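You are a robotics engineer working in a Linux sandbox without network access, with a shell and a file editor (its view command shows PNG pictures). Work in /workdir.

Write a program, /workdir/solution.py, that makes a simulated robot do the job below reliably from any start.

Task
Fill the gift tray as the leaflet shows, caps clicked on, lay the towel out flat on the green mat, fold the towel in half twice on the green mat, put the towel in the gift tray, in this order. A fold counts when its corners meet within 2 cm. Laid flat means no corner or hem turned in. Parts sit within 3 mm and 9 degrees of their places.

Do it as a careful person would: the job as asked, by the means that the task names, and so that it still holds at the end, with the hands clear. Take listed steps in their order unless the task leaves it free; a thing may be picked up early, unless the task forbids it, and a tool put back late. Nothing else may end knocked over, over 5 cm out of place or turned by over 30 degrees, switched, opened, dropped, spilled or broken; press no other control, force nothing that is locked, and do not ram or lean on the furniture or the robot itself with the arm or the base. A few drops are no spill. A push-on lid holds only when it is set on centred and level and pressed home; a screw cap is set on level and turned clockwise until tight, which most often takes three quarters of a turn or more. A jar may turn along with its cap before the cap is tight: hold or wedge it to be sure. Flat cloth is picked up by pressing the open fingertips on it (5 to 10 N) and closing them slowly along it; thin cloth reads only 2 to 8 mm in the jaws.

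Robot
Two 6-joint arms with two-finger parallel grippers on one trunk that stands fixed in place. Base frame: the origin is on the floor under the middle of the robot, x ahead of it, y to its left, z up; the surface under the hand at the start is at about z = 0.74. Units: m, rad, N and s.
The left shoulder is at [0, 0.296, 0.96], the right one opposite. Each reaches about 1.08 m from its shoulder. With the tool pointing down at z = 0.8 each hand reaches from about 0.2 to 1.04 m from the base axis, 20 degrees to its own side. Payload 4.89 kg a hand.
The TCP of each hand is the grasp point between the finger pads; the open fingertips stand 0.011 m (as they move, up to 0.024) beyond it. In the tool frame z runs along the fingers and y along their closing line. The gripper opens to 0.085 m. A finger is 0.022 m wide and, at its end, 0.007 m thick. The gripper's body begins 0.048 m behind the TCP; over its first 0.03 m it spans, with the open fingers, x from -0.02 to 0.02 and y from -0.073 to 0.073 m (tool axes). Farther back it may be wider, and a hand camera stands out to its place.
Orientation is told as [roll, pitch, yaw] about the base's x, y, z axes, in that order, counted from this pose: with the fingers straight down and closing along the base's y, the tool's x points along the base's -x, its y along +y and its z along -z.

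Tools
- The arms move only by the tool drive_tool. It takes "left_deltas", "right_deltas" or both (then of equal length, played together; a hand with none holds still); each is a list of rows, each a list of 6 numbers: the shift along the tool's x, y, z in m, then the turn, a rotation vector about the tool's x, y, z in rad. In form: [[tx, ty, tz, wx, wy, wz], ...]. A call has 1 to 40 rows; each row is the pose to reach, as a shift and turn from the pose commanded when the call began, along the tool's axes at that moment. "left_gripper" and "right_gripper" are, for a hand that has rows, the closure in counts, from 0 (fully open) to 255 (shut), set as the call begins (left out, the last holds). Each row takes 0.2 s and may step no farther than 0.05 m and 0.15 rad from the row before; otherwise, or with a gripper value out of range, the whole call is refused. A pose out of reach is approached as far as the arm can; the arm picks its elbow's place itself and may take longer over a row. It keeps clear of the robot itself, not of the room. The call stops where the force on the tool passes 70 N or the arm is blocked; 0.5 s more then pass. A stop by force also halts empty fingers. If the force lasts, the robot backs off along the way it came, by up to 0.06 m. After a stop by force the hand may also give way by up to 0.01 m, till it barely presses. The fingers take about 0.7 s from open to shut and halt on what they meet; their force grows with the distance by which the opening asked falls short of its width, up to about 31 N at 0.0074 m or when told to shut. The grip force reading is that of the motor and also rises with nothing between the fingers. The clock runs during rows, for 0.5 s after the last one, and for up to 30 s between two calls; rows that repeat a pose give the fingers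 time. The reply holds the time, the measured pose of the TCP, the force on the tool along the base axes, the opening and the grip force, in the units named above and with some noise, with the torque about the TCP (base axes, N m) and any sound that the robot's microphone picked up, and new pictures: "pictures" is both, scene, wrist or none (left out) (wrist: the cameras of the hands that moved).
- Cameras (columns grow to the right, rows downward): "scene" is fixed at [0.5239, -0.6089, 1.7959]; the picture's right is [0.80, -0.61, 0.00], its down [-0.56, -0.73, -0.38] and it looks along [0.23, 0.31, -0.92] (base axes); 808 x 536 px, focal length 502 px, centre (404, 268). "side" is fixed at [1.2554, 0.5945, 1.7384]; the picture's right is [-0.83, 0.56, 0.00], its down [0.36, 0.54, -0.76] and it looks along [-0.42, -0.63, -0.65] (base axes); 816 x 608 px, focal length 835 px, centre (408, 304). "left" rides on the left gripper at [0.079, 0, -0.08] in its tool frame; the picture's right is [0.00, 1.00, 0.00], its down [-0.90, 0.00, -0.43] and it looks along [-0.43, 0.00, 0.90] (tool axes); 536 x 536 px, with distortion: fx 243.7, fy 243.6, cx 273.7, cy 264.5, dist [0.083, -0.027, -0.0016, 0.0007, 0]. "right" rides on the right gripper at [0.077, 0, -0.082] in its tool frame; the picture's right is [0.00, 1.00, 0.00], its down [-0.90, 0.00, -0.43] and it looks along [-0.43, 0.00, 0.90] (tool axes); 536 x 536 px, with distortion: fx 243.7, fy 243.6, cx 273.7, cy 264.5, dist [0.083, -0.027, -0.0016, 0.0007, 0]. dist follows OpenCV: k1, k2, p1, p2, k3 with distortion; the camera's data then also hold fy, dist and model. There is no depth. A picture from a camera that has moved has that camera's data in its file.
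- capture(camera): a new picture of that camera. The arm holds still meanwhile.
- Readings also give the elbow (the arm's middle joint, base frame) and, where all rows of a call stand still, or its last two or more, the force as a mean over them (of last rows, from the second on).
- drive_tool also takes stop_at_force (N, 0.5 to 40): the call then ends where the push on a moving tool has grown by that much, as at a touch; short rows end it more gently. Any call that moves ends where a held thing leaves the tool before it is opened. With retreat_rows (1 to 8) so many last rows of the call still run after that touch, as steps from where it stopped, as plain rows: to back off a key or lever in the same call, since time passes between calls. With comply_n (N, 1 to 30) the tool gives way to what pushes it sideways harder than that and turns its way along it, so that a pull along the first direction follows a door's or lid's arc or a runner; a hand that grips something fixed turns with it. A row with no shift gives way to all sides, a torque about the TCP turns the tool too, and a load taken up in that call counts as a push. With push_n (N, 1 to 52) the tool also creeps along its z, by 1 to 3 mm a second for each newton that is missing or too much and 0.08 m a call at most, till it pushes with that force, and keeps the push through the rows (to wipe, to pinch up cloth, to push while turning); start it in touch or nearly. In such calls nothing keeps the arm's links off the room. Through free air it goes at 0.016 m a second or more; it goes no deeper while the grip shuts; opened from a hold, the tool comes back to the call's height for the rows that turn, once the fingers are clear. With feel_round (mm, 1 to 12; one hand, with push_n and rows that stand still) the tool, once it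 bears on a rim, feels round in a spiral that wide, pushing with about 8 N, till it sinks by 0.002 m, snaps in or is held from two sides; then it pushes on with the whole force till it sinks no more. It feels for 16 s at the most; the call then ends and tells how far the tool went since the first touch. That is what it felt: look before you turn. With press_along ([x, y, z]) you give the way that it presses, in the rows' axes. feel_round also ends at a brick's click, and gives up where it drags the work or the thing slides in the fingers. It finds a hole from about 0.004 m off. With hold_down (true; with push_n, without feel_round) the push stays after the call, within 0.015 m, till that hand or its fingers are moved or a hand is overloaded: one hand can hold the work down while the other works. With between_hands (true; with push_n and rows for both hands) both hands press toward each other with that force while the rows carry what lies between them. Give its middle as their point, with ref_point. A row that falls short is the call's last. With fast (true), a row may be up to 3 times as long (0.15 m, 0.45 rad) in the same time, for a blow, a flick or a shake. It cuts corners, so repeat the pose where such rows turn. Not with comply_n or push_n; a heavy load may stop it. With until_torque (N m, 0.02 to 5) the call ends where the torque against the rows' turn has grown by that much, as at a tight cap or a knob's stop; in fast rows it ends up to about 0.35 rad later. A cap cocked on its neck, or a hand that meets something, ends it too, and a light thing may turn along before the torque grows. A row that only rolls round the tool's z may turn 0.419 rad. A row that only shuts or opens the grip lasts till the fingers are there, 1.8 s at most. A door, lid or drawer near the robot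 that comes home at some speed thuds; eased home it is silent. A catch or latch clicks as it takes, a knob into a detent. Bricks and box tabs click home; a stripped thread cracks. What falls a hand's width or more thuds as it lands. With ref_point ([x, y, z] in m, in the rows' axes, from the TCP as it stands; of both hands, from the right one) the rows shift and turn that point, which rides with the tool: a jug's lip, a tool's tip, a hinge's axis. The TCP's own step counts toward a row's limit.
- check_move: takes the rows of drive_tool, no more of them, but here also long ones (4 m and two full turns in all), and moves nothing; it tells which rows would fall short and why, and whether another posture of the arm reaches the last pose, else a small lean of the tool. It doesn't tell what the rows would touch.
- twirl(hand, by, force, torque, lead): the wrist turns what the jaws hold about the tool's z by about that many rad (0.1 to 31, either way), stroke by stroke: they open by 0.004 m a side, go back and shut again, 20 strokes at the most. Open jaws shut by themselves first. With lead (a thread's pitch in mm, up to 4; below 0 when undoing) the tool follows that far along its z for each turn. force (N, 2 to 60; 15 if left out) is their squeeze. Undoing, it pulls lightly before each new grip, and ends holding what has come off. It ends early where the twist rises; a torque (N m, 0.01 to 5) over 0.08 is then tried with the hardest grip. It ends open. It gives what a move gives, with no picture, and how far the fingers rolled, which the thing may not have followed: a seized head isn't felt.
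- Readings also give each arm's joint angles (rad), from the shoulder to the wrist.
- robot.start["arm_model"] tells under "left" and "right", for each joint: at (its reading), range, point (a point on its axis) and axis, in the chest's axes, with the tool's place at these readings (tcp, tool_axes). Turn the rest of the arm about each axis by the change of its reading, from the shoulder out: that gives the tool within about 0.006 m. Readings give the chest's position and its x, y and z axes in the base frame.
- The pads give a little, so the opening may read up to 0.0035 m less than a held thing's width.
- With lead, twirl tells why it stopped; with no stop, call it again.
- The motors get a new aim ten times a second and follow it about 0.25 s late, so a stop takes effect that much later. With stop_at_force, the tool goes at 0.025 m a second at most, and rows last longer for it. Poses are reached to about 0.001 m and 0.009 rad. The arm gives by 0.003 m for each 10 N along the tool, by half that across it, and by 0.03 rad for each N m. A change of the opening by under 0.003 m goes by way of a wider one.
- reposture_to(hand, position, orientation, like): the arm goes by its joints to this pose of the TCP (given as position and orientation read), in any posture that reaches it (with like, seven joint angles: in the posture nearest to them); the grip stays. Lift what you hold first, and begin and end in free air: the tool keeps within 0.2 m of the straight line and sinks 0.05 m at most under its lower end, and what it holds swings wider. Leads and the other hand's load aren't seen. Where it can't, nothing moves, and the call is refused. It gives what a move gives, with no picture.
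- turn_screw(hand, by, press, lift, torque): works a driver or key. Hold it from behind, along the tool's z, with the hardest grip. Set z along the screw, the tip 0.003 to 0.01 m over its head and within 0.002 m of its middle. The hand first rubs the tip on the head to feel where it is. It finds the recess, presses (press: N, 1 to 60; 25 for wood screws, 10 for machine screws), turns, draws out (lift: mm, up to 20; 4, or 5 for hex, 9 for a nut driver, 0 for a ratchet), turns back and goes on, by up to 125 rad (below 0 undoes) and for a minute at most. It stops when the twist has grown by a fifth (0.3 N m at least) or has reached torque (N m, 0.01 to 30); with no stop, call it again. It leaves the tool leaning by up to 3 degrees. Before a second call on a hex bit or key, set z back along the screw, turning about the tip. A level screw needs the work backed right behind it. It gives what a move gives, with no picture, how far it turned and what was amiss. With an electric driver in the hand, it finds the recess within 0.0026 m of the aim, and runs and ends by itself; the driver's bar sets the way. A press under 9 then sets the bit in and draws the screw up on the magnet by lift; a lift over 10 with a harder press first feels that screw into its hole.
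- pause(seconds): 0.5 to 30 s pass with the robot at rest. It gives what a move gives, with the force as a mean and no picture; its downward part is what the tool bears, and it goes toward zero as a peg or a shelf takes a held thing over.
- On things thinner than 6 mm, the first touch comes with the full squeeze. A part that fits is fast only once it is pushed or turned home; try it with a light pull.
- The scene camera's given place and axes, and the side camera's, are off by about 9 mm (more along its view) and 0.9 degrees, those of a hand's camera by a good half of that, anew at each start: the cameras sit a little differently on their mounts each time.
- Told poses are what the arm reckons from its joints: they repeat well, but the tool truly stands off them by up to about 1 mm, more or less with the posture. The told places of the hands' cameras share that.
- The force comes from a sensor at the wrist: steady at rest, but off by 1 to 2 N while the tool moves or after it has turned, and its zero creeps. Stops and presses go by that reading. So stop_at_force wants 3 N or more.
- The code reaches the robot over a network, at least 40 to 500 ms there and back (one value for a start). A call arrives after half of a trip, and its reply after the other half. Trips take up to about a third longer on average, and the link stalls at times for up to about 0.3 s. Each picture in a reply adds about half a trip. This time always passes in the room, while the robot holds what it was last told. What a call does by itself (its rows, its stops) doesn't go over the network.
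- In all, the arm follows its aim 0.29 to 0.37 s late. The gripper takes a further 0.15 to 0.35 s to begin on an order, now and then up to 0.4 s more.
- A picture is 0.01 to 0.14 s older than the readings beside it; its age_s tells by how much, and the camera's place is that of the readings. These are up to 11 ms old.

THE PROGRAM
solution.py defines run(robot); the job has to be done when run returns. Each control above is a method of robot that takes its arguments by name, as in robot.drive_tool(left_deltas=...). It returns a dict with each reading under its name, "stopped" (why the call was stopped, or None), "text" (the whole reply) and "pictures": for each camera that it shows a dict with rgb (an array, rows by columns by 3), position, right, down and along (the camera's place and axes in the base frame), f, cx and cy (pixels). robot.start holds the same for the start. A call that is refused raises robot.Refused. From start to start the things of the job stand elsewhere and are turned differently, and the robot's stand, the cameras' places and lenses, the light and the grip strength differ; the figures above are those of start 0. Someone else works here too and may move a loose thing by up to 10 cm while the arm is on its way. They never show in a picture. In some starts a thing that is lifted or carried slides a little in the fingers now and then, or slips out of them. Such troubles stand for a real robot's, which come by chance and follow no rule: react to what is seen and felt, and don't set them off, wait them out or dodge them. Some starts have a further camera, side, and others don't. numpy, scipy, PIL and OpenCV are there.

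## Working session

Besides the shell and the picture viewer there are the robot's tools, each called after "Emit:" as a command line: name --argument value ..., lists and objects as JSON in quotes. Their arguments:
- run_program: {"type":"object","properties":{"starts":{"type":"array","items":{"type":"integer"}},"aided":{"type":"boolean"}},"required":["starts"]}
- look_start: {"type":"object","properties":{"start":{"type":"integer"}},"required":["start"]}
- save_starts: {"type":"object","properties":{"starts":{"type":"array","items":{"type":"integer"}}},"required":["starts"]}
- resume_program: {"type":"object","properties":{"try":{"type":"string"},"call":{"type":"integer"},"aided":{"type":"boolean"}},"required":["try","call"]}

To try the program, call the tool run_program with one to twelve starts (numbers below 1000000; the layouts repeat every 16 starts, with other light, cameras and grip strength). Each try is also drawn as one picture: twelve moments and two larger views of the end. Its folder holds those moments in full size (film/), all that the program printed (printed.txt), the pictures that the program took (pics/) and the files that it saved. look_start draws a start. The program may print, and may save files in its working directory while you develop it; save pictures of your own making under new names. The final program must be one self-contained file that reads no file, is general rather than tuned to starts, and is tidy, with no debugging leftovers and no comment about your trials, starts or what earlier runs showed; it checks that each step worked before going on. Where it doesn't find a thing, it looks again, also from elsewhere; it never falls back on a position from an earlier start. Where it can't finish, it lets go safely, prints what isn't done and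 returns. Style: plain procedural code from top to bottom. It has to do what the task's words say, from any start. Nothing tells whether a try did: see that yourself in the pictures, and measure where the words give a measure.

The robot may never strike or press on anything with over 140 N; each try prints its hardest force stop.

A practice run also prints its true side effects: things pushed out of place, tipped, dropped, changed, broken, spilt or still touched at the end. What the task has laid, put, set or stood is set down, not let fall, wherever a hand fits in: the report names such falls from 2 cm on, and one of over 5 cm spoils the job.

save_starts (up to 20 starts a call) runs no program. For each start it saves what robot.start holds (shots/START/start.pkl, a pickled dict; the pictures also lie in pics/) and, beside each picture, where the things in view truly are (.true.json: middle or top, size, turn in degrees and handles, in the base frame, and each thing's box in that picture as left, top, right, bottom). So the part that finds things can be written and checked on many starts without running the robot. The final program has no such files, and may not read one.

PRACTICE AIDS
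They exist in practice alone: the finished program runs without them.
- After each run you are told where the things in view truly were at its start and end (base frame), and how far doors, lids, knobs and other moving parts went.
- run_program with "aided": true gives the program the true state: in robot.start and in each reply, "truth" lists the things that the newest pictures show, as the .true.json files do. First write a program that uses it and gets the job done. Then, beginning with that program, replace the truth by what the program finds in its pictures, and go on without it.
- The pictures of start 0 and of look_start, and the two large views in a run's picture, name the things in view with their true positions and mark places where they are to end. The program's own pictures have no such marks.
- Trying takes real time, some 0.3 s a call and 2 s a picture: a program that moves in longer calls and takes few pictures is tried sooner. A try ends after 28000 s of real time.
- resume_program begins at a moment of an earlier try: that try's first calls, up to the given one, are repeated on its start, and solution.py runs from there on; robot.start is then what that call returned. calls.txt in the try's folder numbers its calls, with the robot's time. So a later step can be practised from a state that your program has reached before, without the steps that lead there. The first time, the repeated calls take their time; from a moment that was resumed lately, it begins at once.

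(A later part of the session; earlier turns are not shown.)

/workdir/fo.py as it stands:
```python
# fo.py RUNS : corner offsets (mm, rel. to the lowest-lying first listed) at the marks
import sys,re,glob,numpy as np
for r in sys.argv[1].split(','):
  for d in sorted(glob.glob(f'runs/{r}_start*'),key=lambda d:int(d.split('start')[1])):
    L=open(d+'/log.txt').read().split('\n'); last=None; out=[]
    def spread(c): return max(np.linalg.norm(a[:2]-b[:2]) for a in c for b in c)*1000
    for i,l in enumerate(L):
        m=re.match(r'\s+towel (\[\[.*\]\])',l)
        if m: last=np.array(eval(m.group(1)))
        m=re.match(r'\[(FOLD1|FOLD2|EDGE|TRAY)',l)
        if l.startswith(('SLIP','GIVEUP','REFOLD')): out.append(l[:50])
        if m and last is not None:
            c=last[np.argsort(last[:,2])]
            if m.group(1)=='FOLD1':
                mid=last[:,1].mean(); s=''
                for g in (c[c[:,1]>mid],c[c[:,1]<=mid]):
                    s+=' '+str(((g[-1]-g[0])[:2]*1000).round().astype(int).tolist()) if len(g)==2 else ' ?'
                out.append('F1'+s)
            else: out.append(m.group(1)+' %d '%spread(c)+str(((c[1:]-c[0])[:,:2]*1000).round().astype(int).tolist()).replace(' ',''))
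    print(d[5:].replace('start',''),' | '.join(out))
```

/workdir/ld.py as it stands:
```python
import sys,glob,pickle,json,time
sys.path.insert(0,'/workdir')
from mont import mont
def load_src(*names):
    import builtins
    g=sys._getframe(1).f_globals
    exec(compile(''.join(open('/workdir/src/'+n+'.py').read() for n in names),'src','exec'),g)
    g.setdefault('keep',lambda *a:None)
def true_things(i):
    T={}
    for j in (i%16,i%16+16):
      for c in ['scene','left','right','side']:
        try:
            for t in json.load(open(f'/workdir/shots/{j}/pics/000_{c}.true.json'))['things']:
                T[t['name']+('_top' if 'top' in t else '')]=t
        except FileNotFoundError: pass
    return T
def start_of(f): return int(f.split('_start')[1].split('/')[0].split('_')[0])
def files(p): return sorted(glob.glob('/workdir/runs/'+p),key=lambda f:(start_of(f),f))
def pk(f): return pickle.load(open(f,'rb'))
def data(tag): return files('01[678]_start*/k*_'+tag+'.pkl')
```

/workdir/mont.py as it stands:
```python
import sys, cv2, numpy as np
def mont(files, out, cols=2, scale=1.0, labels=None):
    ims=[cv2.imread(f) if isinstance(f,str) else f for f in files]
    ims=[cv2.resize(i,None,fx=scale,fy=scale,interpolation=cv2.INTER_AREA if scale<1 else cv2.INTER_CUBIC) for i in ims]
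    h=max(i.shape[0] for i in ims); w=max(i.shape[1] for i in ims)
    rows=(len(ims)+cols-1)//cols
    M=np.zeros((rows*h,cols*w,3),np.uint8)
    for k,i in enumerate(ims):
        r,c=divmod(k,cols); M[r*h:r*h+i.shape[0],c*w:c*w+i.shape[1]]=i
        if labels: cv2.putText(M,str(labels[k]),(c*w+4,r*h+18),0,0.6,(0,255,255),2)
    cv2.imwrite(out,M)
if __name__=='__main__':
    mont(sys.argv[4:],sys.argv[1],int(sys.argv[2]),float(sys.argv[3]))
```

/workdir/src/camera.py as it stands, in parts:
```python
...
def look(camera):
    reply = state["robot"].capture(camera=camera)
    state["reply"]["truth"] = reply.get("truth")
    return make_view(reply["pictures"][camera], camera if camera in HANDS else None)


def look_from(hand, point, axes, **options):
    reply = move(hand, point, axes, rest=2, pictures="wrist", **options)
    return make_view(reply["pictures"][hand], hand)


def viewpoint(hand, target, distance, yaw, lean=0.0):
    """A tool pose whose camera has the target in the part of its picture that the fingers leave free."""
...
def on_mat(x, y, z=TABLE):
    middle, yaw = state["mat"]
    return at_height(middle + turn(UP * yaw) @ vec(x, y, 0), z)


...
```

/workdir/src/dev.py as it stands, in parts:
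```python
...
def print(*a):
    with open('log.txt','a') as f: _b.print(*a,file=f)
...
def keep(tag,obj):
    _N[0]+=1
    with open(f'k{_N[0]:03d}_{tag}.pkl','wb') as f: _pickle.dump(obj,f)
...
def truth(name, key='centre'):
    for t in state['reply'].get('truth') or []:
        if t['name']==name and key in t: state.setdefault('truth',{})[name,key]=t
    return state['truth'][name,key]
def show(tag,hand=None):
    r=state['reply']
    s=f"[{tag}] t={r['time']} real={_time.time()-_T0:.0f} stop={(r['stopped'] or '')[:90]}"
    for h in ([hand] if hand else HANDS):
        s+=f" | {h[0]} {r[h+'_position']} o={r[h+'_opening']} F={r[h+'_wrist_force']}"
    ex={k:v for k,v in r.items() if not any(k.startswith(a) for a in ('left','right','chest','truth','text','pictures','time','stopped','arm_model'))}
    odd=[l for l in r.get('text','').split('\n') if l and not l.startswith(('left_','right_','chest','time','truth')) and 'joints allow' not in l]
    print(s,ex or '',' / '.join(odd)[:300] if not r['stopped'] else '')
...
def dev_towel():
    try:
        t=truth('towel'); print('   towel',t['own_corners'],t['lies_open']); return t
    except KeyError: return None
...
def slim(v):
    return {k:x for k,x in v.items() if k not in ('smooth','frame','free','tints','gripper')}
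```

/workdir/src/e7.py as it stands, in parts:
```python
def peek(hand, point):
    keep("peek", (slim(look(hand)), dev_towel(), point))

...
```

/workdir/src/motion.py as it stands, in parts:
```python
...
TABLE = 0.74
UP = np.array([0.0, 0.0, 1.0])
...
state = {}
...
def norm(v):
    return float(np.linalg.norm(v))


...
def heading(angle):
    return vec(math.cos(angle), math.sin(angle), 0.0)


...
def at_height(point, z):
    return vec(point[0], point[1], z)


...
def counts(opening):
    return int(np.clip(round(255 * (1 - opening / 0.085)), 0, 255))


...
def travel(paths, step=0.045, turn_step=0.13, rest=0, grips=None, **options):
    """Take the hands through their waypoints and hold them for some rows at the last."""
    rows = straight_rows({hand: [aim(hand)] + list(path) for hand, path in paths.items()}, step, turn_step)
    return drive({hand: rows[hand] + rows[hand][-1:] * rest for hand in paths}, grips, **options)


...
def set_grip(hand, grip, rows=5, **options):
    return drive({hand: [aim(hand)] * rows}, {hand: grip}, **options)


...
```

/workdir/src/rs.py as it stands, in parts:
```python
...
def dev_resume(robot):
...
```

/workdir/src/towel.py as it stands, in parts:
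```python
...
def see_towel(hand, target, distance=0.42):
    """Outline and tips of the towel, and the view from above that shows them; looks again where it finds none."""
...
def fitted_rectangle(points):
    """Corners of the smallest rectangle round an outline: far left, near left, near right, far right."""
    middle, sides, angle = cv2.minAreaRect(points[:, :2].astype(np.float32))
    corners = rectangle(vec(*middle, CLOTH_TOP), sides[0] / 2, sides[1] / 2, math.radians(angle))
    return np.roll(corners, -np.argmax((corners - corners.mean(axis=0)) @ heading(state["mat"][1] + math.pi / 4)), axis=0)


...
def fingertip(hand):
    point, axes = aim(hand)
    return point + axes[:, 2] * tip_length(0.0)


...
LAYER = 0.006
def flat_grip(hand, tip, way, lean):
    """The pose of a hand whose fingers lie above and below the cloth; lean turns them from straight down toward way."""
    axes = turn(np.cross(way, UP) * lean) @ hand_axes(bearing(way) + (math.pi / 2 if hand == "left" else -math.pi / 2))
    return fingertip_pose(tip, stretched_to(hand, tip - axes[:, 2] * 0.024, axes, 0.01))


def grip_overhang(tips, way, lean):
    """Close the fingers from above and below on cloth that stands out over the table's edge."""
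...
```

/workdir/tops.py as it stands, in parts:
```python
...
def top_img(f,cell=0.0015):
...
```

Emit:
run_program --starts '[22,25,27,29,14,5,15,0,7,4,10,12]' --aided true

```text
start 22: the program ran to its end; ended at 364 s after 129 calls; force stops 0; side effects: none; picture: runs/044_start22/film.png
truly, at the start (base frame, m): cork insert middle [0.85, -0.686, 0.767], turned -180.0 degrees; mist bottle middle [0.716, -0.767, 0.78], turned -76.0 degrees; balm tin middle [0.895, -0.754, 0.756], turned 126.0 degrees; gift case middle [0.643, -0.621, 0.76], turned -21.0 degrees; gift card middle [0.637, -0.685, 0.777], turned -180.0 degrees; mist cap middle [0.992, -0.598, 0.751], turned 141.0 degrees; balm lid middle [0.686, -0.719, 0.757], turned 84.0 degrees; towel middle [0.752, -0.051, 0.761], its own corners [[0.66, -0.083, 0.77], [0.633, -0.006, 0.743], [0.69, 0.033, 0.766], [0.804, -0.162, 0.752]], 27% lying open; green mat top [0.775, -0.09, 0.74], turned 90.0 degrees; gift tray top [0.753, -0.445, 0.746], turned -90.0 degrees
truly, at the end (base frame, m): cork insert middle [0.85, -0.686, 0.767], turned -180.0 degrees; mist bottle middle [0.716, -0.767, 0.78], turned -76.0 degrees; balm tin middle [0.895, -0.754, 0.756], turned 126.0 degrees; gift case middle [0.643, -0.621, 0.76], turned -21.0 degrees; gift card middle [0.637, -0.685, 0.777], turned -180.0 degrees; mist cap middle [0.992, -0.598, 0.751], turned 141.0 degrees; balm lid middle [0.686, -0.719, 0.757], turned 84.0 degrees; towel middle [0.747, -0.45, 0.76], its own corners [[0.655, -0.509, 0.762], [0.666, -0.514, 0.769], [0.647, -0.511, 0.749], [0.649, -0.512, 0.758]], 26% lying open; green mat top [0.775, -0.09, 0.74], turned 90.0 degrees; gift tray top [0.753,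 -0.445, 0.746], turned -90.0 degrees; gift tray middle [0.785, -0.445, 0.752], turned -90.0 degrees; gift board middle [0.785, -0.65, 0.75], turned -180.0 degrees; gift leaflet middle [1.086, -0.272, 0.873], turned -91.0 degrees

start 25: the program ran to its end; ended at 562 s after 194 calls; force stops 0; side effects: none; picture: runs/044_start25/film.png
truly, at the start (base frame, m): cork insert middle [0.856, -0.736, 0.762], turned -150.0 degrees; mist bottle middle [0.671, -0.598, 0.791], turned -3.0 degrees; balm tin middle [0.617, -0.568, 0.767], turned 59.0 degrees; gift case middle [0.987, -0.568, 0.749], turned 160.0 degrees; gift card middle [0.637, -0.635, 0.777], turned -180.0 degrees; mist cap middle [0.59, -0.638, 0.753], turned -82.0 degrees; balm lid middle [0.702, -0.754, 0.746], turned 153.0 degrees; towel middle [0.815, -0.017, 0.76], its own corners [[0.709, -0.053, 0.757], [0.699, 0.033, 0.743], [0.747, 0.031, 0.752], [0.891, -0.101, 0.746]], 26% lying open; green mat top [0.775, -0.04, 0.74], turned 90.0 degrees; gift tray top [0.753, -0.395, 0.746], turned -90.0 degrees; gift tray middle [0.785, -0.395, 0.752], turned -90.0 degrees; gift board middle [0.785, -0.6, 0.75], turned -180.0 degrees
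truly, at the end (base frame, m): cork insert middle [0.856, -0.736, 0.762], turned -150.0 degrees; mist bottle middle [0.671, -0.598, 0.791], turned -3.0 degrees; balm tin middle [0.617, -0.568, 0.767], turned 59.0 degrees; gift case middle [0.987, -0.568, 0.749], turned 160.0 degrees; gift card middle [0.637, -0.635, 0.777], turned -180.0 degrees; mist cap middle [0.59, -0.638, 0.753], turned -82.0 degrees; balm lid middle [0.702, -0.754, 0.746], turned 153.0 degrees; towel middle [0.746, -0.397, 0.76], its own corners [[0.654, -0.461, 0.758], [0.665, -0.465, 0.766], [0.632, -0.444, 0.757], [0.649, -0.457, 0.756]], 28% lying open; green mat top [0.775, -0.04, 0.74], turned 90.0 degrees; gift tray top [0.753, -0.395, 0.746], turned -90.0 degrees; gift tray middle [0.785, -0.395, 0.752], turned -90.0 degrees; gift board middle [0.785, -0.6, 0.75], turned -180.0 degrees; gift leaflet middle [1.082, -0.249, 0.873], turned -90.0 degrees

start 27: the program ran to its end; ended at 391 s after 135 calls; force stops 0; side effects: none; picture: runs/044_start27/film.png
truly, at the start (base frame, m): cork insert middle [0.909, -0.732, 0.763], turned -82.0 degrees; mist bottle middle [0.769, -0.582, 0.791], turned -145.0 degrees; balm tin middle [0.812, -0.735, 0.756], turned 88.0 degrees; gift case middle [0.916, -0.545, 0.76], turned -49.0 degrees; gift card middle [0.712, -0.65, 0.777], turned -175.0 degrees; mist cap middle [1.043, -0.599, 0.756], turned -27.0 degrees; balm lid middle [0.7, -0.59, 0.757], turned -97.0 degrees; towel middle [0.808, -0.038, 0.761], its own corners [[0.73, -0.099, 0.773], [0.678, -0.036, 0.743], [0.732, -0.021, 0.754], [0.894, -0.12, 0.743]], 29% lying open; green mat top [0.825, -0.04, 0.74], turned 90.0 degrees; gift tray top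 [0.803, -0.395, 0.746], turned -90.0 degrees
truly, at the end (base frame, m): cork insert middle [0.909, -0.732, 0.763], turned -82.0 degrees; mist bottle middle [0.769, -0.582, 0.791], turned -145.0 degrees; balm tin middle [0.812, -0.735, 0.756], turned 88.0 degrees; gift case middle [0.916, -0.545, 0.76], turned -49.0 degrees; gift card middle [0.712, -0.65, 0.777], turned -175.0 degrees; mist cap middle [1.043, -0.599, 0.756], turned -27.0 degrees; balm lid middle [0.7, -0.59, 0.757], turned -97.0 degrees; towel middle [0.798, -0.399, 0.761], its own corners [[0.702, -0.458, 0.765], [0.716, -0.466, 0.77], [0.679, -0.451, 0.749], [0.701, -0.452, 0.756]], 26% lying open; green mat top [0.825, -0.04, 0.74], turned 90.0 degrees; gift tray top [0.803, -0.395, 0.746], turned -90.0 degrees; gift tray middle [0.835, -0.395, 0.752], turned -90.0 degrees; gift board middle [0.856, -0.603, 0.75], turned -175.0 degrees; gift leaflet middle [1.135, -0.282, 0.873], turned -93.0 degrees

start 29: the program ran to its end; ended at 347 s after 120 calls; force stops 0; side effects: none; picture: runs/044_start29/film.png
truly, at the start (base frame, m): cork insert middle [0.942, -0.686, 0.767], turned 3.0 degrees; mist bottle middle [0.752, -0.677, 0.791], turned -134.0 degrees; balm tin middle [0.804, -0.752, 0.756], turned 9.0 degrees; gift case middle [0.694, -0.602, 0.76], turned -19.0 degrees; gift card middle [0.62, -0.683, 0.777], turned 178.0 degrees; mist cap middle [0.648, -0.77, 0.751], turned -24.0 degrees; balm lid middle [0.781, -0.605, 0.757], turned 81.0 degrees; towel middle [0.787, -0.021, 0.761], its own corners [[0.695, -0.04, 0.772], [0.674, 0.039, 0.743], [0.737, 0.04, 0.749], [0.83, -0.132, 0.749]], 27% lying open; green mat top [0.775, -0.09, 0.74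], turned 90.0 degrees; gift tray top [0.753, -0.445, 0.746], turned -90.0 degrees
truly, at the end (base frame, m): cork insert middle [0.942, -0.686, 0.767], turned 3.0 degrees; mist bottle middle [0.752, -0.677, 0.791], turned -134.0 degrees; balm tin middle [0.804, -0.752, 0.756], turned 9.0 degrees; gift case middle [0.694, -0.602, 0.76], turned -19.0 degrees; gift card middle [0.62, -0.683, 0.777], turned 178.0 degrees; mist cap middle [0.648, -0.77, 0.751], turned -24.0 degrees; balm lid middle [0.781, -0.605, 0.757], turned 81.0 degrees; towel middle [0.75, -0.451, 0.759], its own corners [[0.657, -0.513, 0.763], [0.659, -0.514, 0.773], [0.643, -0.511, 0.749], [0.643, -0.502, 0.758]], 25% lying open; green mat top [0.775, -0.09, 0.74], turned 90.0 degrees; gift tray top [0.753, -0.445, 0.746], turned -90.0 degrees; gift tray middle [0.785, -0.445, 0.752], turned -90.0 degrees; gift board middle [0.769, -0.654, 0.75], turned 178.0 degrees; gift leaflet middle [1.082, -0.261, 0.873], turned -91.0 degrees

start 14: the program ran to its end; ended at 436 s after 153 calls; force stops 0; side effects: none; picture: runs/044_start14/film.png
truly, at the start (base frame, m): cork insert middle [0.824, -0.72, 0.767], turned 36.0 degrees; mist bottle middle [0.662, -0.747, 0.78], turned -76.0 degrees; balm tin middle [1.003, -0.718, 0.767], turned 43.0 degrees; gift case middle [0.885, -0.604, 0.76], turned -33.0 degrees; gift card middle [0.687, -0.685, 0.777], turned -180.0 degrees; mist cap middle [0.749, -0.588, 0.762], turned -127.0 degrees; balm lid middle [0.64, -0.607, 0.746], turned -93.0 degrees; towel middle [0.786, -0.083, 0.761], its own corners [[0.685, -0.064, 0.763], [0.703, 0.014, 0.743], [0.753, -0.01, 0.753], [0.781, -0.212, 0.748]], 27% lying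 open; green mat top [0.825, -0.09, 0.74], turned 90.0 degrees; gift tray top [0.803, -0.445, 0.746], turned -90.0 degrees; gift tray middle [0.835, -0.445, 0.752], turned -90.0 degrees; gift board middle [0.835, -0.65, 0.75], turned -180.0 degrees
truly, at the end (base frame, m): cork insert middle [0.824, -0.72, 0.767], turned 36.0 degrees; mist bottle middle [0.662, -0.747, 0.78], turned -76.0 degrees; balm tin middle [1.003, -0.718, 0.767], turned 43.0 degrees; gift case middle [0.885, -0.604, 0.76], turned -33.0 degrees; gift card middle [0.687, -0.685, 0.777], turned -180.0 degrees; mist cap middle [0.749, -0.588, 0.762], turned -127.0 degrees; balm lid middle [0.64, -0.607, 0.746], turned -93.0 degrees; towel middle [0.792, -0.446, 0.761], its own corners [[0.703, -0.5, 0.761], [0.715, -0.512, 0.768], [0.674, -0.505, 0.749], [0.691, -0.498, 0.756]], 27% lying open; green mat top [0.825, -0.09, 0.74], turned 90.0 degrees; gift tray top [0.803, -0.445, 0.746], turned -90.0 degrees; gift tray middle [0.835, -0.445, 0.752], turned -90.0 degrees; gift board middle [0.835, -0.65, 0.75], turned -180.0 degrees; gift leaflet middle [1.135, -0.336, 0.873], turned -88.0 degrees

start 5: the program ran to its end; ended at 346 s after 120 calls; force stops 0; side effects: none; picture: runs/044_start5/film.png
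truly, at the start (base frame, m): cork insert middle [0.9, -0.686, 0.767], turned -180.0 degrees; mist bottle middle [0.725, -0.69, 0.791], turned -33.0 degrees; balm tin middle [0.855, -0.754, 0.756], turned 28.0 degrees; gift case middle [1.038, -0.652, 0.749], turned 125.0 degrees; gift card middle [0.687, -0.685, 0.777], turned -180.0 degrees; mist cap middle [0.772, -0.621, 0.762], turned -159.0 degrees; balm lid middle [0.833, -0.587, 0.757], turned 171.0 degrees; towel middle [0.845, -0.15, 0.761], its own corners [[0.759, -0.184, 0.771], [0.726, -0.11, 0.743], [0.779, -0.092, 0.772], [0.89, -0.255, 0.751]], 27% lying open; green mat top [0.825, -0.09, 0.74], turned 90.0 degrees; gift tray top [0.803, -0.445, 0.746], turned -90.0 degrees
truly, at the end (base frame, m): cork insert middle [0.9, -0.686, 0.767], turned -180.0 degrees; mist bottle middle [0.725, -0.69, 0.791], turned -33.0 degrees; balm tin middle [0.855, -0.754, 0.756], turned 28.0 degrees; gift case middle [1.038, -0.652, 0.749], turned 125.0 degrees; gift card middle [0.687, -0.685, 0.777], turned -180.0 degrees; mist cap middle [0.772, -0.621, 0.762], turned -159.0 degrees; balm lid middle [0.833, -0.587, 0.757], turned 171.0 degrees; towel middle [0.797, -0.451, 0.76], its own corners [[0.702, -0.512, 0.764], [0.718, -0.519, 0.769], [0.677, -0.487, 0.749], [0.694, -0.508, 0.759]], 27% lying open; green mat top [0.825, -0.09, 0.74], turned 90.0 degrees; gift tray top [0.803, -0.445, 0.746], turned -90.0 degrees; gift tray middle [0.835, -0.445, 0.752], turned -90.0 degrees; gift leaflet middle [1.127, -0.381, 0.873], turned -88.0 degrees; gift board middle [0.835, -0.65, 0.75], turned -180.0 degrees

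start 15: the program ran to its end; ended at 429 s after 153 calls; force stops 0; side effects: none; picture: runs/044_start15/film.png
truly, at the start (base frame, m): cork insert middle [0.853, -0.739, 0.766], turned 128.0 degrees; mist bottle middle [0.719, -0.77, 0.78], turned 57.0 degrees; balm tin middle [0.594, -0.75, 0.756], turned -97.0 degrees; gift case middle [0.794, -0.595, 0.76], turned -93.0 degrees; gift card middle [0.637, -0.685, 0.777], turned -180.0 degrees; mist cap middle [0.583, -0.609, 0.753], turned 101.0 degrees; balm lid middle [0.732, -0.622, 0.757], turned -115.0 degrees; towel middle [0.818, -0.09, 0.759], its own corners [[0.726, -0.09, 0.772], [0.72, -0.01, 0.743], [0.774, -0.032, 0.757], [0.823, -0.211, 0.754]], 28% lying open; green mat top [0.775, -0.09, 0.74], turned 90.0 degrees; gift tray top [0.753, -0.445, 0.746], turned -90.0 degrees; gift board middle [0.785, -0.65, 0.75], turned -180.0 degrees; gift tray middle [0.785, -0.445, 0.752], turned -90.0 degrees
truly, at the end (base frame, m): cork insert middle [0.853, -0.739, 0.766], turned 128.0 degrees; mist bottle middle [0.719, -0.77, 0.78], turned 57.0 degrees; balm tin middle [0.594, -0.75, 0.756], turned -97.0 degrees; gift case middle [0.794, -0.595, 0.76], turned -93.0 degrees; gift card middle [0.637, -0.685, 0.777], turned -180.0 degrees; mist cap middle [0.583, -0.609, 0.753], turned 101.0 degrees; balm lid middle [0.732, -0.622, 0.757], turned -115.0 degrees; towel middle [0.747, -0.449, 0.761], its own corners [[0.655, -0.505, 0.764], [0.664, -0.516, 0.769], [0.634, -0.509, 0.749], [0.651, -0.512, 0.757]], 25% lying open; green mat top [0.775, -0.09, 0.74], turned 90.0 degrees; gift tray top [0.753, -0.445, 0.746], turned -90.0 degrees; gift tray middle [0.785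, -0.445, 0.752], turned -90.0 degrees; gift board middle [0.785, -0.65, 0.75], turned -180.0 degrees; gift leaflet middle [1.07, -0.32, 0.873], turned -90.0 degrees

start 0: the program ran to its end; ended at 472 s after 153 calls; force stops 0; side effects: none; picture: runs/044_start0/film.png
truly, at the start (base frame, m): cork insert middle [0.847, -0.646, 0.767], turned 107.0 degrees; mist bottle middle [0.756, -0.546, 0.791], turned 159.0 degrees; balm tin middle [0.651, -0.702, 0.756], turned 46.0 degrees; gift case middle [1.01, -0.596, 0.749], turned -92.0 degrees; gift card middle [0.654, -0.639, 0.777], turned -176.0 degrees; mist cap middle [0.584, -0.561, 0.751], turned -78.0 degrees; balm lid middle [0.684, -0.562, 0.757], turned 59.0 degrees; towel middle [0.761, -0.026, 0.76], its own corners [[0.688, -0.082, 0.77], [0.635, -0.018, 0.743], [0.684, -0.01, 0.757], [0.85, -0.112, 0.75]], 28% lying open; green mat top [0.775, -0.04, 0.74], turned 90.0 degrees; gift tray top [0.753, -0.395, 0.746], turned -90.0 degrees; gift tray middle [0.785, -0.395, 0.752], turned -90.0 degrees; gift board middle [0.799, -0.595, 0.75], turned -176.0 degrees
truly, at the end (base frame, m): cork insert middle [0.847, -0.646, 0.767], turned 107.0 degrees; mist bottle middle [0.756, -0.546, 0.791], turned 159.0 degrees; balm tin middle [0.651, -0.702, 0.756], turned 46.0 degrees; gift case middle [1.01, -0.596, 0.749], turned -92.0 degrees; gift card middle [0.654, -0.639, 0.777], turned -176.0 degrees; mist cap middle [0.584, -0.561, 0.751], turned -78.0 degrees; balm lid middle [0.684, -0.562, 0.757], turned 59.0 degrees; towel middle [0.75, -0.402, 0.761], its own corners [[0.651, -0.455, 0.763], [0.662, -0.465, 0.769], [0.66, -0.473, 0.75], [0.652, -0.461,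 0.756]], 25% lying open; green mat top [0.775, -0.04, 0.74], turned 90.0 degrees; gift tray top [0.753, -0.395, 0.746], turned -90.0 degrees; gift tray middle [0.785, -0.395, 0.752], turned -90.0 degrees; gift board middle [0.799, -0.595, 0.75], turned -176.0 degrees; gift leaflet middle [1.079, -0.253, 0.873], turned -90.0 degrees

start 7: the program ran to its end; ended at 365 s after 126 calls; force stops 0; side effects: none; picture: runs/044_start7/film.png
truly, at the start (base frame, m): cork insert middle [0.895, -0.677, 0.767], turned -1.0 degrees; mist bottle middle [0.594, -0.63, 0.78], turned -131.0 degrees; balm tin middle [0.59, -0.694, 0.756], turned -3.0 degrees; gift case middle [0.827, -0.753, 0.749], turned -89.0 degrees; gift card middle [0.637, -0.685, 0.777], turned -180.0 degrees; mist cap middle [0.924, -0.588, 0.762], turned -155.0 degrees; balm lid middle [0.754, -0.78, 0.746], turned 58.0 degrees; towel middle [0.804, -0.105, 0.76], its own corners [[0.706, -0.102, 0.77], [0.714, -0.018, 0.743], [0.761, -0.036, 0.752], [0.811, -0.228, 0.75]], 27% lying open; green mat top [0.775, -0.09, 0.74], turned 90.0 degrees; gift tray top [0.753, -0.445, 0.746], turned -90.0 degrees
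truly, at the end (base frame, m): cork insert middle [0.895, -0.677, 0.767], turned -1.0 degrees; mist bottle middle [0.594, -0.63, 0.78], turned -131.0 degrees; balm tin middle [0.59, -0.694, 0.756], turned -3.0 degrees; gift case middle [0.827, -0.753, 0.749], turned -89.0 degrees; gift card middle [0.637, -0.685, 0.777], turned -180.0 degrees; mist cap middle [0.924, -0.588, 0.762], turned -155.0 degrees; balm lid middle [0.754, -0.78, 0.746], turned 58.0 degrees; towel middle [0.747, -0.446, 0.76], its own corners [[0.653, -0.507, 0.764], [0.663, -0.514, 0.769], [0.634, -0.501, 0.749], [0.651, -0.511, 0.759]], 26% lying open; green mat top [0.775, -0.09, 0.74], turned 90.0 degrees; gift tray top [0.753, -0.445, 0.746], turned -90.0 degrees; gift tray middle [0.785, -0.445, 0.752], turned -90.0 degrees; gift board middle [0.785, -0.65, 0.75], turned -180.0 degrees; gift leaflet middle [1.079, -0.369, 0.873], turned -88.0 degrees

start 4: the program ran to its end; ended at 442 s after 142 calls; force stops 0; side effects: none; picture: runs/044_start4/film.png
truly, at the start (base frame, m): cork insert middle [0.773, -0.73, 0.756], turned -167.0 degrees; mist bottle middle [1.022, -0.528, 0.78], turned 139.0 degrees; balm tin middle [1.025, -0.635, 0.756], turned 166.0 degrees; gift case middle [0.95, -0.643, 0.76], turned 103.0 degrees; gift card middle [0.687, -0.635, 0.777], turned -180.0 degrees; mist cap middle [0.633, -0.587, 0.753], turned -98.0 degrees; balm lid middle [0.82, -0.616, 0.757], turned 121.0 degrees; towel middle [0.832, 0.036, 0.761], its own corners [[0.734, -0.079, 0.744], [0.711, 0.072, 0.743], [0.769, 0.104, 0.781], [0.9, -0.063, 0.743]], 29% lying open; green mat top [0.825, -0.04, 0.74], turned 90.0 degrees; gift tray top [0.803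, -0.395, 0.746], turned -90.0 degrees
truly, at the end (base frame, m): cork insert middle [0.773, -0.73, 0.756], turned -167.0 degrees; mist bottle middle [1.022, -0.528, 0.78], turned 139.0 degrees; balm tin middle [1.025, -0.635, 0.756], turned 166.0 degrees; gift case middle [0.95, -0.643, 0.76], turned 103.0 degrees; gift card middle [0.687, -0.635, 0.777], turned -180.0 degrees; mist cap middle [0.633, -0.587, 0.753], turned -98.0 degrees; balm lid middle [0.82, -0.616, 0.757], turned 121.0 degrees; towel middle [0.799, -0.398, 0.76], its own corners [[0.693, -0.462, 0.749], [0.703, -0.463, 0.759], [0.701, -0.448, 0.763], [0.711, -0.465, 0.768]], 26% lying open; green mat top [0.825, -0.04, 0.74], turned 90.0 degrees; gift tray top [0.803, -0.395, 0.746], turned -90.0 degrees; gift tray middle [0.835, -0.395, 0.752], turned -90.0 degrees; gift board middle [0.835, -0.6, 0.75], turned -180.0 degrees; gift leaflet middle [1.136, -0.277, 0.873], turned -93.0 degrees

start 10: the program ran to its end; ended at 793 s after 250 calls; force stops 0; side effects: none; picture: runs/044_start10/film.png
truly, at the start (base frame, m): cork insert middle [1.028, -0.635, 0.764], turned 72.0 degrees; mist bottle middle [0.796, -0.668, 0.791], turned 2.0 degrees; balm tin middle [0.875, -0.735, 0.756], turned 180.0 degrees; gift case middle [0.913, -0.553, 0.76], turned 47.0 degrees; gift card middle [0.69, -0.642, 0.777], turned -177.0 degrees; mist cap middle [0.727, -0.725, 0.751], turned -121.0 degrees; balm lid middle [0.748, -0.575, 0.757], turned -92.0 degrees; towel middle [0.851, 0.026, 0.759], its own corners [[0.759, 0.039, 0.769], [0.76, 0.113, 0.743], [0.807, 0.098, 0.753], [0.85, -0.099, 0.75]], 27% lying open; green mat top [0.825, -0.04, 0.74], turned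 90.0 degrees; gift tray top [0.803, -0.395, 0.746], turned -90.0 degrees
truly, at the end (base frame, m): cork insert middle [1.028, -0.635, 0.764], turned 72.0 degrees; mist bottle middle [0.796, -0.668, 0.791], turned 2.0 degrees; balm tin middle [0.875, -0.735, 0.756], turned 180.0 degrees; gift case middle [0.913, -0.553, 0.76], turned 47.0 degrees; gift card middle [0.69, -0.642, 0.777], turned -177.0 degrees; mist cap middle [0.727, -0.725, 0.751], turned -121.0 degrees; balm lid middle [0.748, -0.575, 0.757], turned -92.0 degrees; towel middle [0.798, -0.398, 0.761], its own corners [[0.715, -0.463, 0.77], [0.707, -0.467, 0.763], [0.703, -0.463, 0.756], [0.705, -0.45, 0.749]], 26% lying open; green mat top [0.825, -0.04, 0.74], turned 90.0 degrees; gift tray top [0.803, -0.395, 0.746], turned -90.0 degrees; gift tray middle [0.835, -0.395, 0.752], turned -90.0 degrees; gift board middle [0.836, -0.6, 0.75], turned -177.0 degrees; gift leaflet middle [1.134, -0.308, 0.873], turned -92.0 degrees

start 12: the program ran to its end; ended at 350 s after 120 calls; force stops 0; side effects: none; picture: runs/044_start12/film.png
truly, at the start (base frame, m): cork insert middle [0.897, -0.692, 0.767], turned 168.0 degrees; mist bottle middle [0.953, -0.593, 0.791], turned -60.0 degrees; balm tin middle [0.841, -0.773, 0.756], turned -22.0 degrees; gift case middle [0.779, -0.779, 0.749], turned -108.0 degrees; gift card middle [0.637, -0.685, 0.777], turned -180.0 degrees; mist cap middle [0.583, -0.65, 0.751], turned 123.0 degrees; balm lid middle [0.736, -0.646, 0.757], turned 133.0 degrees; towel middle [0.731, -0.05, 0.76], its own corners [[0.658, -0.105, 0.77], [0.605, -0.041, 0.743], [0.653, -0.031, 0.754], [0.817, -0.142, 0.752]], 28% lying open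; green mat top [0.775, -0.09, 0.74], turned 90.0 degrees; gift tray top [0.753, -0.445, 0.746], turned -90.0 degrees; gift board middle [0.785, -0.65, 0.75], turned -180.0 degrees; gift tray middle [0.785, -0.445, 0.752], turned -90.0 degrees
truly, at the end (base frame, m): cork insert middle [0.897, -0.692, 0.767], turned 168.0 degrees; mist bottle middle [0.953, -0.593, 0.791], turned -60.0 degrees; balm tin middle [0.841, -0.773, 0.756], turned -22.0 degrees; gift case middle [0.779, -0.779, 0.749], turned -108.0 degrees; gift card middle [0.637, -0.685, 0.777], turned -180.0 degrees; mist cap middle [0.583, -0.65, 0.751], turned 123.0 degrees; balm lid middle [0.736, -0.646, 0.757], turned 133.0 degrees; towel middle [0.749, -0.451, 0.761], its own corners [[0.656, -0.514, 0.772], [0.661, -0.516, 0.781], [0.633, -0.499, 0.755], [0.655, -0.515, 0.765]], 26% lying open; green mat top [0.775, -0.09, 0.74], turned 90.0 degrees; gift tray top [0.753, -0.445, 0.746], turned -90.0 degrees; gift tray middle [0.785, -0.445, 0.752], turned -90.0 degrees; gift board middle [0.785, -0.65, 0.75], turned -180.0 degrees; gift leaflet middle [1.084, -0.305, 0.873], turned -89.0 degrees
```

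```bash
cd /workdir && python fo.py 044; grep -c ATTEMPT runs/044_*/log.txt | tr '\n' ' '; grep -h -A2 'gripped\] t' runs/044_*/log.txt | grep gripped | sed 's/.*| l/l/' | grep -o 'o=[0-9.]*' | tr '\n' ' '
```

```text
044_0 F1 [-4, -5] [-4, -1] | FOLD2 10 [[-4,-1],[-9,-4],[-1,3]] | EDGE 11 [[-4,4],[-8,8],[-2,1]] | TRAY 20 [[-8,12],[-9,18],[2,8]]
044_4 F1 [-15, -4] [-2, -4] | FOLD2 18 [[-2,-3],[-17,-6],[0,0]] | EDGE 18 [[-6,2],[-9,16],[-2,0]] | TRAY 19 [[10,-1],[8,14],[18,-3]]
044_5 F1 [-2, -3] [5, 0] | FOLD2 17 [[5,0],[6,2],[12,13]] | EDGE 17 [[-1,-5],[1,-8],[12,-13]] | TRAY 52 [[17,-21],[25,-25],[41,-32]]
044_7 F1 [0, -6] [-4, -3] | FOLD2 7 [[-3,-3],[-7,-1],[-2,1]] | EDGE 7 [[-4,4],[-2,7],[0,3]] | TRAY 31 [[17,-10],[19,-6],[29,-13]]
044_10 SLIP no corner was caught | SLIP no corner was caught | F1 [3, -2] [11, 1] | FOLD2 19 [[15,2],[19,3],[16,8]] | EDGE 19 [[0,-15],[1,-19],[6,-15]] | TRAY 17 [[-2,-13],[2,-17],[10,-13]]
044_12 F1 [1, -9] [-4, -4] | FOLD2 6 [[-5,-4],[-6,-3],[-5,-4]] | EDGE 8 [[-6,5],[-6,5],[-7,5]] | TRAY 32 [[22,-16],[23,-15],[28,-17]]
044_14 F1 [-9, -5] [-11, -3] | FOLD2 17 [[-11,-3],[-8,1],[2,9]] | EDGE 16 [[-6,11],[-2,9],[6,-1]] | TRAY 41 [[17,7],[29,5],[41,-7]]
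044_15 F1 [-8, -7] [-2, -3] | FOLD2 9 [[-3,-3],[-10,0],[-1,2]] | EDGE 9 [[-5,3],[-2,9],[0,1]] | TRAY 30 [[17,-3],[21,4],[30,-7]]
044_22 F1 [-5, -7] [0, 4] | FOLD2 13 [[0,4],[-4,3],[1,13]] | EDGE 11 [[3,0],[-1,5],[9,-1]] | TRAY 19 [[2,-1],[8,2],[19,-3]]
044_25 F1 [1, -4] [5, 4] | FOLD2 12 [[5,4],[7,5],[7,10]] | EDGE 10 [[2,-3],[3,-5],[8,-6]] | TRAY 39 [[-17,13],[5,-4],[16,-8]]
044_27 F1 [-4, -6] [-7, 5] | FOLD2 11 [[-7,5],[-1,1],[4,9]] | EDGE 11 [[3,8],[-1,1],[7,-3]] | TRAY 39 [[22,-1],[23,-7],[37,-15]]
044_29 F1 [0, -7] [-10, -2] | FOLD2 11 [[-10,-2],[0,4],[-1,3]] | EDGE 12 [[-3,11],[3,0],[2,1]] | TRAY 20 [[0,9],[14,-2],[16,-3]]
runs/044_start0/log.txt:2 runs/044_start10/log.txt:3 runs/044_start12/log.txt:1 runs/044_start14/log.txt:2 runs/044_start15/log.txt:2 runs/044_start22/log.txt:1 runs/044_start25/log.txt:2 runs/044_start27/log.txt:1 runs/044_start29/log.txt:1 runs/044_start4/log.txt:1 runs/044_start5/log.txt:1 runs/044_start7/log.txt:1 o=0.0036 o=0.0031 o=0.0053 o=0.0851 o=0.03 o=0.0081 o=0.0033 o=0.004 o=0.0053 o=0.0848 o=0.03 o=0.0096 o=0.014 o=0.004 o=0.0056 o=0.0848 o=0.0304 o=0.01 o=0.0028 o=0.0031 o=0.0053 o=0.0851 o=0.0297 o=0.0087 o=0.0029 o=0.0035 o=0.0051 o=0.0851 o=0.0301 o=0.0093 o=0.0125 o=0.0032 o=0.0048 o=0.0851 o=0.0296 o=0.0088 o=0.0108 o=0.0035 o=0.0051 o=0.0853 o=0.03 o=0.0092 o=0.0047 o=0.0035 o=0.0055 o=0.0853 o=0.0305 o=0.0105 o=0.0124 o=0.0027 o=0.0057 o=0.0853 o=0.0296 o=0.0092 o=0.0028 o=0.0035 o=0.0053 o=0.0851 o=0.0304 o=0.0091 o=0.0032 o=0.0032 o=0.0096 o=0.0852 o=0.03 o=0.0092 o=0.0112 o=0.0032 o=0.0048 o=0.0852 o=0.03 o=0.0088 
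```

```bash
cd /workdir && python - <<'E'
import re,glob,numpy as np
for d in sorted(glob.glob('runs/044_start*'),key=lambda d:int(d.split('start')[1])):
    L=open(d+'/log.txt').read().split('\n')
    i=[k for k,l in enumerate(L) if l.startswith('[EDGE')][0]
    c0=np.array(eval(re.match(r'\s+towel (\[\[.*\]\])',L[i-1]).group(1))); o=np.argsort(c0[:,2])
    print(d[9:],'edge',np.round((c0[o]-[0,0,0.74])*1000).astype(int)[:,[0,2]].tolist())
    tag=None
    for l in L[i+1:]:
        m=re.match(r'\[(\w+)\].*r (\[[^\]]*\]) o=([0-9.]+)',l)
        if m: tag=m.group(1); p=np.array(eval(m.group(2))); op=m.group(3); continue
        m=re.match(r'\s+towel (\[\[.*\]\])',l)
        if m and tag in('gripped','lifted'):
            c=np.array(eval(m.group(1)))[o]
            print('    ',tag,op,round(p[0]*1000),np.round((c-p)*1000).astype(int).tolist()); tag=None
E
python - <<'E'
import sys; sys.path.insert(0,'/workdir')
from ld import *
import tops,numpy as np,cv2
ims=[];lab=[]
for s in (5,7,14,27,22,29):
    fs=sorted(glob.glob(f'/workdir/runs/044_start{s}/k*peek.pkl')+glob.glob(f'/workdir/runs/044_start{s}/k*towel.pkl'))[-3:]
    for f in fs:
        v=pk(f)[0]
        if 'peek' in f:
            im=v['rgb'][...,::-1]; im=np.clip(im*(200/np.percentile(im,90)),0,255).astype(np.uint8)[130:410,150:400]
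        else: im=tops.top_img(f)[0][:,50:300]
        ims.append(im); lab.append(str(s))
mont(ims,'/workdir/v/a.png',6,1.1,lab)
E
```

```text
start0 edge [[555, -7], [551, 8], [547, 15], [553, 26]]
     gripped 0.0081 542 [[11, -52, -17], [11, -50, -7], [7, -45, -2], [13, -51, 12]]
     lifted 0.0067 715 [[-20, -54, -28], [-9, -50, -14], [1, -46, -7], [19, -48, -10]]
start4 edge [[604, -1], [598, 9], [595, 12], [602, 20]]
     gripped 0.0091 590 [[11, -55, -17], [7, -53, -6], [5, -39, -2], [11, -54, 11]]
     lifted 0.0091 766 [[-23, -50, -16], [-3, -54, -12], [5, -41, -7], [18, -54, -9]]
start5 edge [[597, -1], [596, 8], [598, 15], [609, 29]]
     gripped 0.0092 593 [[2, -43, -19], [2, -49, -13], [5, -54, -3], [15, -59, 8]]
     lifted 0.0088 764 [[-24, -36, -8], [-16, -48, -6], [-8, -54, -8], [9, -59, -14]]
start7 edge [[554, -3], [550, 9], [552, 16], [554, 24]]
     gripped 0.0088 544 [[8, -57, -13], [7, -53, -4], [10, -50, 4], [12, -53, 13]]
     lifted 0.0088 716 [[-13, -55, -13], [-3, -53, -10], [9, -50, -9], [20, -50, -8]]
start10 edge [[599, -3], [599, 5], [600, 12], [605, 18]]
     gripped 0.0096 595 [[4, -36, -13], [6, -55, -6], [8, -59, 3], [10, -53, 10]]
     lifted 0.0092 769 [[-11, -36, -10], [1, -53, -8], [10, -56, -8], [17, -51, -10]]
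start12 edge [[554, -2], [548, 8], [548, 14], [547, 25]]
     gripped 0.01 543 [[8, -59, -18], [4, -56, -7], [5, -54, 0], [5, -54, 12]]
     lifted 0.0096 716 [[-18, -56, -13], [-8, -55, -10], [0, -55, -8], [15, -53, -2]]
start14 edge [[601, -5], [595, 8], [599, 14], [607, 26]]
     gripped 0.0087 592 [[3, -49, -19], [2, -41, -7], [6, -43, -3], [14, -49, 12]]
     lifted 0.0087 767 [[-26, -43, -7], [-8, -40, -4], [-4, -43, -9], [22, -47, -12]]
start15 edge [[553, -4], [548, 8], [551, 13], [553, 23]]
     gripped 0.0093 544 [[7, -54, -14], [4, -51, -6], [9, -45, 4], [12, -50, 18]]
     lifted 0.009 716 [[-17, -50, -13], [-7, -51, -10], [4, -45, -9], [24, -46, -8]]
start22 edge [[549, -1], [552, 8], [548, 18], [558, 29]]
     gripped 0.0088 545 [[2, -52, -13], [7, -52, -5], [3, -47, 2], [12, -51, 14]]
     lifted 0.0088 717 [[-11, -51, -8], [-4, -51, -12], [2, -47, -6], [18, -50, -11]]
start25 edge [[548, -1], [550, 10], [551, 16], [556, 25]]
     gripped 0.0092 543 [[0, -45, -15], [3, -49, -9], [4, -52, -2], [11, -53, 10]]
     lifted 0.0089 717 [[-23, -39, -4], [-17, -48, -7], [-12, -52, -7], [5, -55, -10]]
start27 edge [[596, -3], [599, 9], [595, 17], [603, 28]]
     gripped 0.0105 594 [[0, -50, -14], [6, -43, -8], [2, -50, -1], [10, -54, 11]]
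     lifted 0.01 766 [[-14, -50, -4], [-6, -43, -9], [-1, -50, -3], [18, -52, -8]]
start29 edge [[547, -1], [544, 8], [550, 16], [549, 25]]
     gripped 0.0092 542 [[3, -53, -16], [3, -45, -4], [9, -55, 4], [10, -51, 17]]
     lifted 0.0088 716 [[-16, -52, -7], [-3, -44, -4], [2, -55, -9], [23, -48, -5]]
```

View /workdir/v/a.png

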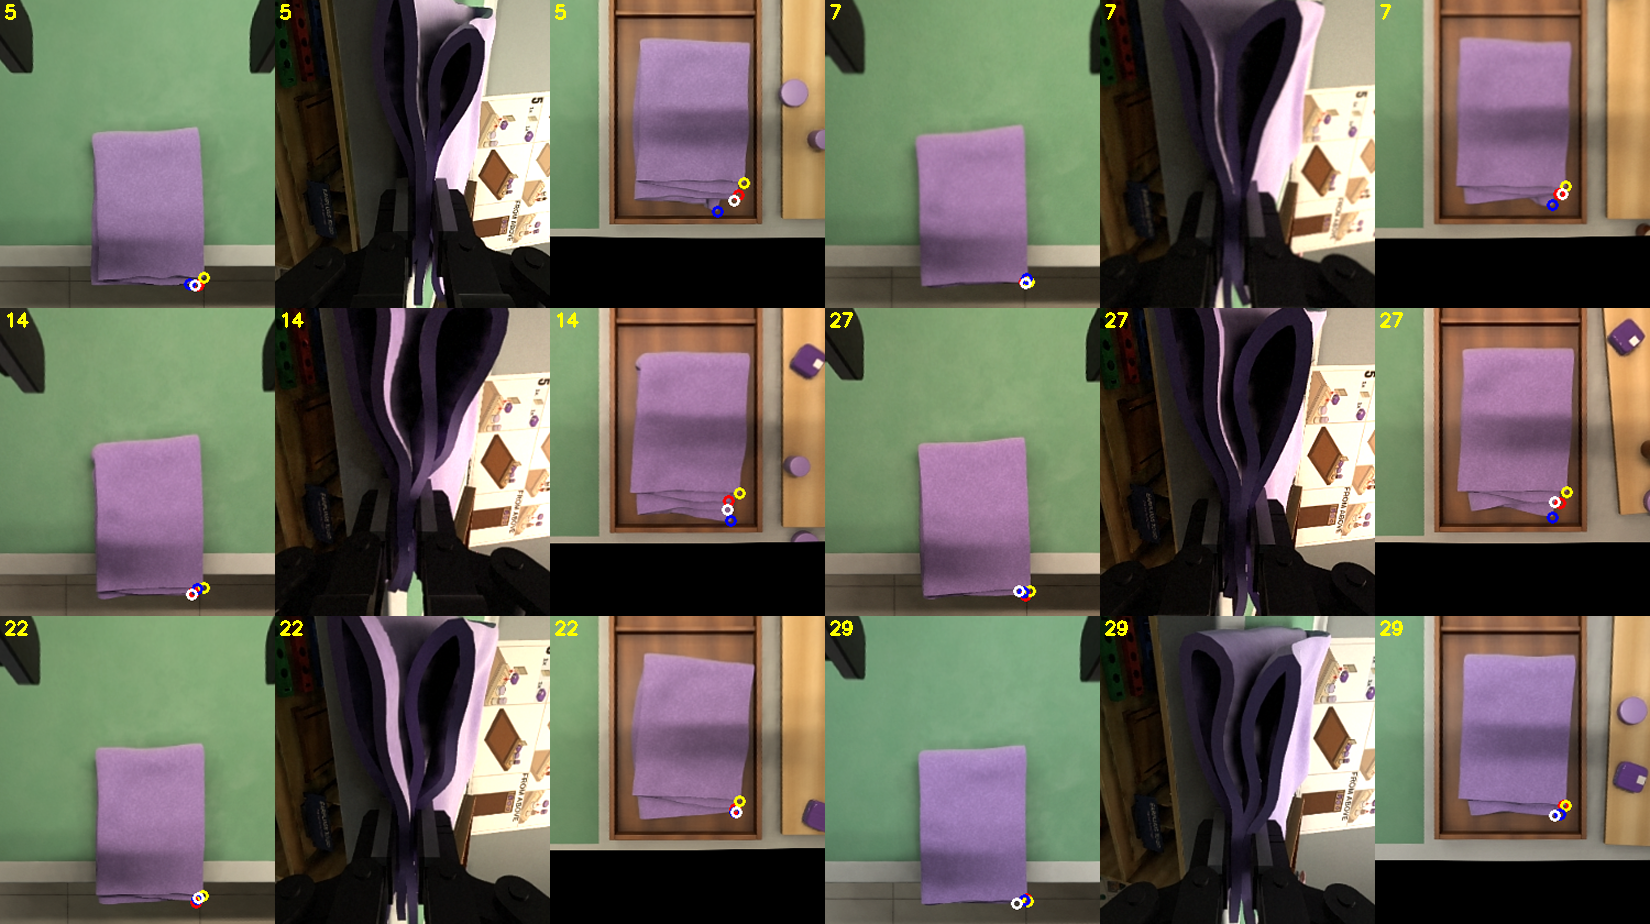

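```bash
cd /workdir && python rs.py 044 EDGE 0 0 && tail -12 runs/044_start7/calls.txt | cut -c1-120 && cat > src/e11.py <<'E'

def corners_now(tag):
    t=truth('towel'); c=np.array(t['own_corners'])
    if 'order' not in state: state['order']=np.argsort(c[:,2])
    c=c[state['order']]
    print('   ',tag,(c[0]*1000).round(),((c[1:]-c[0])*1000).round().astype(int).tolist(),'tip',(fingertip('right')*1000).round(),'spread %.0f'%(1000*max(norm((a-b)[:2]) for a in c for b in c)), state['reply']['right_wrist_force'])

def put_in_tray(points, edge, goal):
    corners = fitted_rectangle(points)
    way, along = heading(state["mat"][1]), heading(state["mat"][1] + math.pi / 2)
    end = (corners[1] + corners[2]) / 2 - along * 0.012
    depth = (edge - end) @ way - 0.004
    tip = at_height(end + way * depth, TABLE + 2 * LAYER)
    corners_now('edge')
    grip_overhang({"right": tip}, way, 1.25)
    corners_now('gripped')
    travel({"right": [flat_grip("right", tip + way * x + UP * z, way, lean)
                      for x, z, lean in ((0.01, 0.04, 1.05), (0.08, 0.13, 0.55), (0.15, 0.24, 0.0))]}, step=0.02)
    corners_now('lifted')
    spine = goal + way * 0.108 - along * 0.015
    hanging = norm(corners[0] - corners[1]) - depth

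    def over(x, z, lean):
        return flat_grip("right", spine - way * x + UP * z, way, lean)

    travel({"right": [over(0.02, hanging + 0.07, 0.0)]}, step=0.02, rest=5)
    travel({"right": [over(0.02, hanging, 0.0), over(0.05, hanging - 0.04, 0.2), over(hanging - 0.055, 0.07, 0.45)]}, step=0.012)
    corners_now('mid')
    travel({"right": [over(hanging - 0.006, 0.024, 0.5)]}, step=0.012, rest=2)
    corners_now('laid')
    keep("peek", (slim(look('right')), None, None))
    set_grip("right", counts(0.035), rows=4)
    corners_now('opened')
    keep("peek", (slim(look('right')), None, None))
    travel({"right": [over(hanging + 0.025, 0.05, 0.5)]}, step=0.012)
    corners_now('back')
    keep("peek", (slim(look('right')), None, None))
    travel({"right": [over(hanging + 0.045, 0.11, 0.5)]}, step=0.012)
    view = look_from("right", *viewpoint("right", goal, 0.36, 0.0), grip=0)
    corners_now('end')
    keep("towel", (view, dev_towel(), goal, None)); show("TRAY")

def run(robot):
    dev_resume(robot)
    near=on_mat(-0.205,0)
    points,tips,view=see_towel("right", on_mat(-0.145,-0.02), 0.33)
    put_in_tray(points, on_mat(-0.205,-0.02), on_mat(0.01-0.032,-0.355,0.746))
E
./build.sh motion.py camera.py shapes.py towel.py dev.py rs.py e11.py
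```

```text
044_start0 (143, 433.6)
044_start10 (240, 757.4)
044_start12 (110, 315.9)
044_start14 (143, 401.1)
044_start15 (143, 393.8)
044_start22 (119, 329.5)
044_start25 (184, 526.0)
044_start27 (125, 356.5)
044_start29 (110, 311.5)
044_start4 (132, 405.0)
044_start5 (110, 311.2)
044_start7 (116, 329.3)
115 325.5 s drive_tool
116 329.3 s drive_tool
117 334.2 s drive_tool
118 336.1 s drive_tool
119 338.7 s drive_tool
120 338.8 s capture
121 343.3 s drive_tool
122 348.8 s drive_tool
123 355.6 s drive_tool
124 357.9 s drive_tool
125 360.7 s drive_tool
126 364.4 s drive_tool
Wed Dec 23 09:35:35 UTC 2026
TWICE put_in_tray
```

Emit:
resume_program --try "044_start7" --call 116 --aided true

```text
start 7: the program ran to its end; ended at 368 s after 16 calls; force stops 0; side effects: none; picture: runs/045_start7/film.png
truly, at the start (base frame, m): cork insert middle [0.895, -0.677, 0.767], turned -1.0 degrees; mist bottle middle [0.594, -0.63, 0.78], turned -131.0 degrees; balm tin middle [0.59, -0.694, 0.756], turned -3.0 degrees; gift case middle [0.827, -0.753, 0.749], turned -89.0 degrees; gift card middle [0.637, -0.685, 0.777], turned -180.0 degrees; mist cap middle [0.924, -0.588, 0.762], turned -155.0 degrees; balm lid middle [0.754, -0.78, 0.746], turned 58.0 degrees; towel middle [0.804, -0.105, 0.76], its own corners [[0.706, -0.102, 0.77], [0.714, -0.018, 0.743], [0.761, -0.036, 0.752], [0.811, -0.228, 0.75]], 27% lying open; green mat top [0.775, -0.09, 0.74], turned 90.0 degrees; gift tray top [0.753, -0.445, 0.746], turned -90.0 degrees
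truly, at the end (base frame, m): cork insert middle [0.895, -0.677, 0.767], turned -1.0 degrees; mist bottle middle [0.594, -0.63, 0.78], turned -131.0 degrees; balm tin middle [0.59, -0.694, 0.756], turned -3.0 degrees; gift case middle [0.827, -0.753, 0.749], turned -89.0 degrees; gift card middle [0.637, -0.685, 0.777], turned -180.0 degrees; mist cap middle [0.924, -0.588, 0.762], turned -155.0 degrees; balm lid middle [0.754, -0.78, 0.746], turned 58.0 degrees; towel middle [0.749, -0.446, 0.76], its own corners [[0.655, -0.509, 0.762], [0.664, -0.515, 0.769], [0.639, -0.509, 0.749], [0.654, -0.513, 0.756]], 26% lying open; green mat top [0.775, -0.09, 0.74], turned 90.0 degrees; gift tray top [0.753, -0.445, 0.746], turned -90.0 degrees; gift tray middle [0.785, -0.445, 0.752], turned -90.0 degrees; gift board middle [0.785, -0.65, 0.75], turned -180.0 degrees; gift leaflet middle [1.079, -0.369, 0.873], turned -88.0 degrees
```

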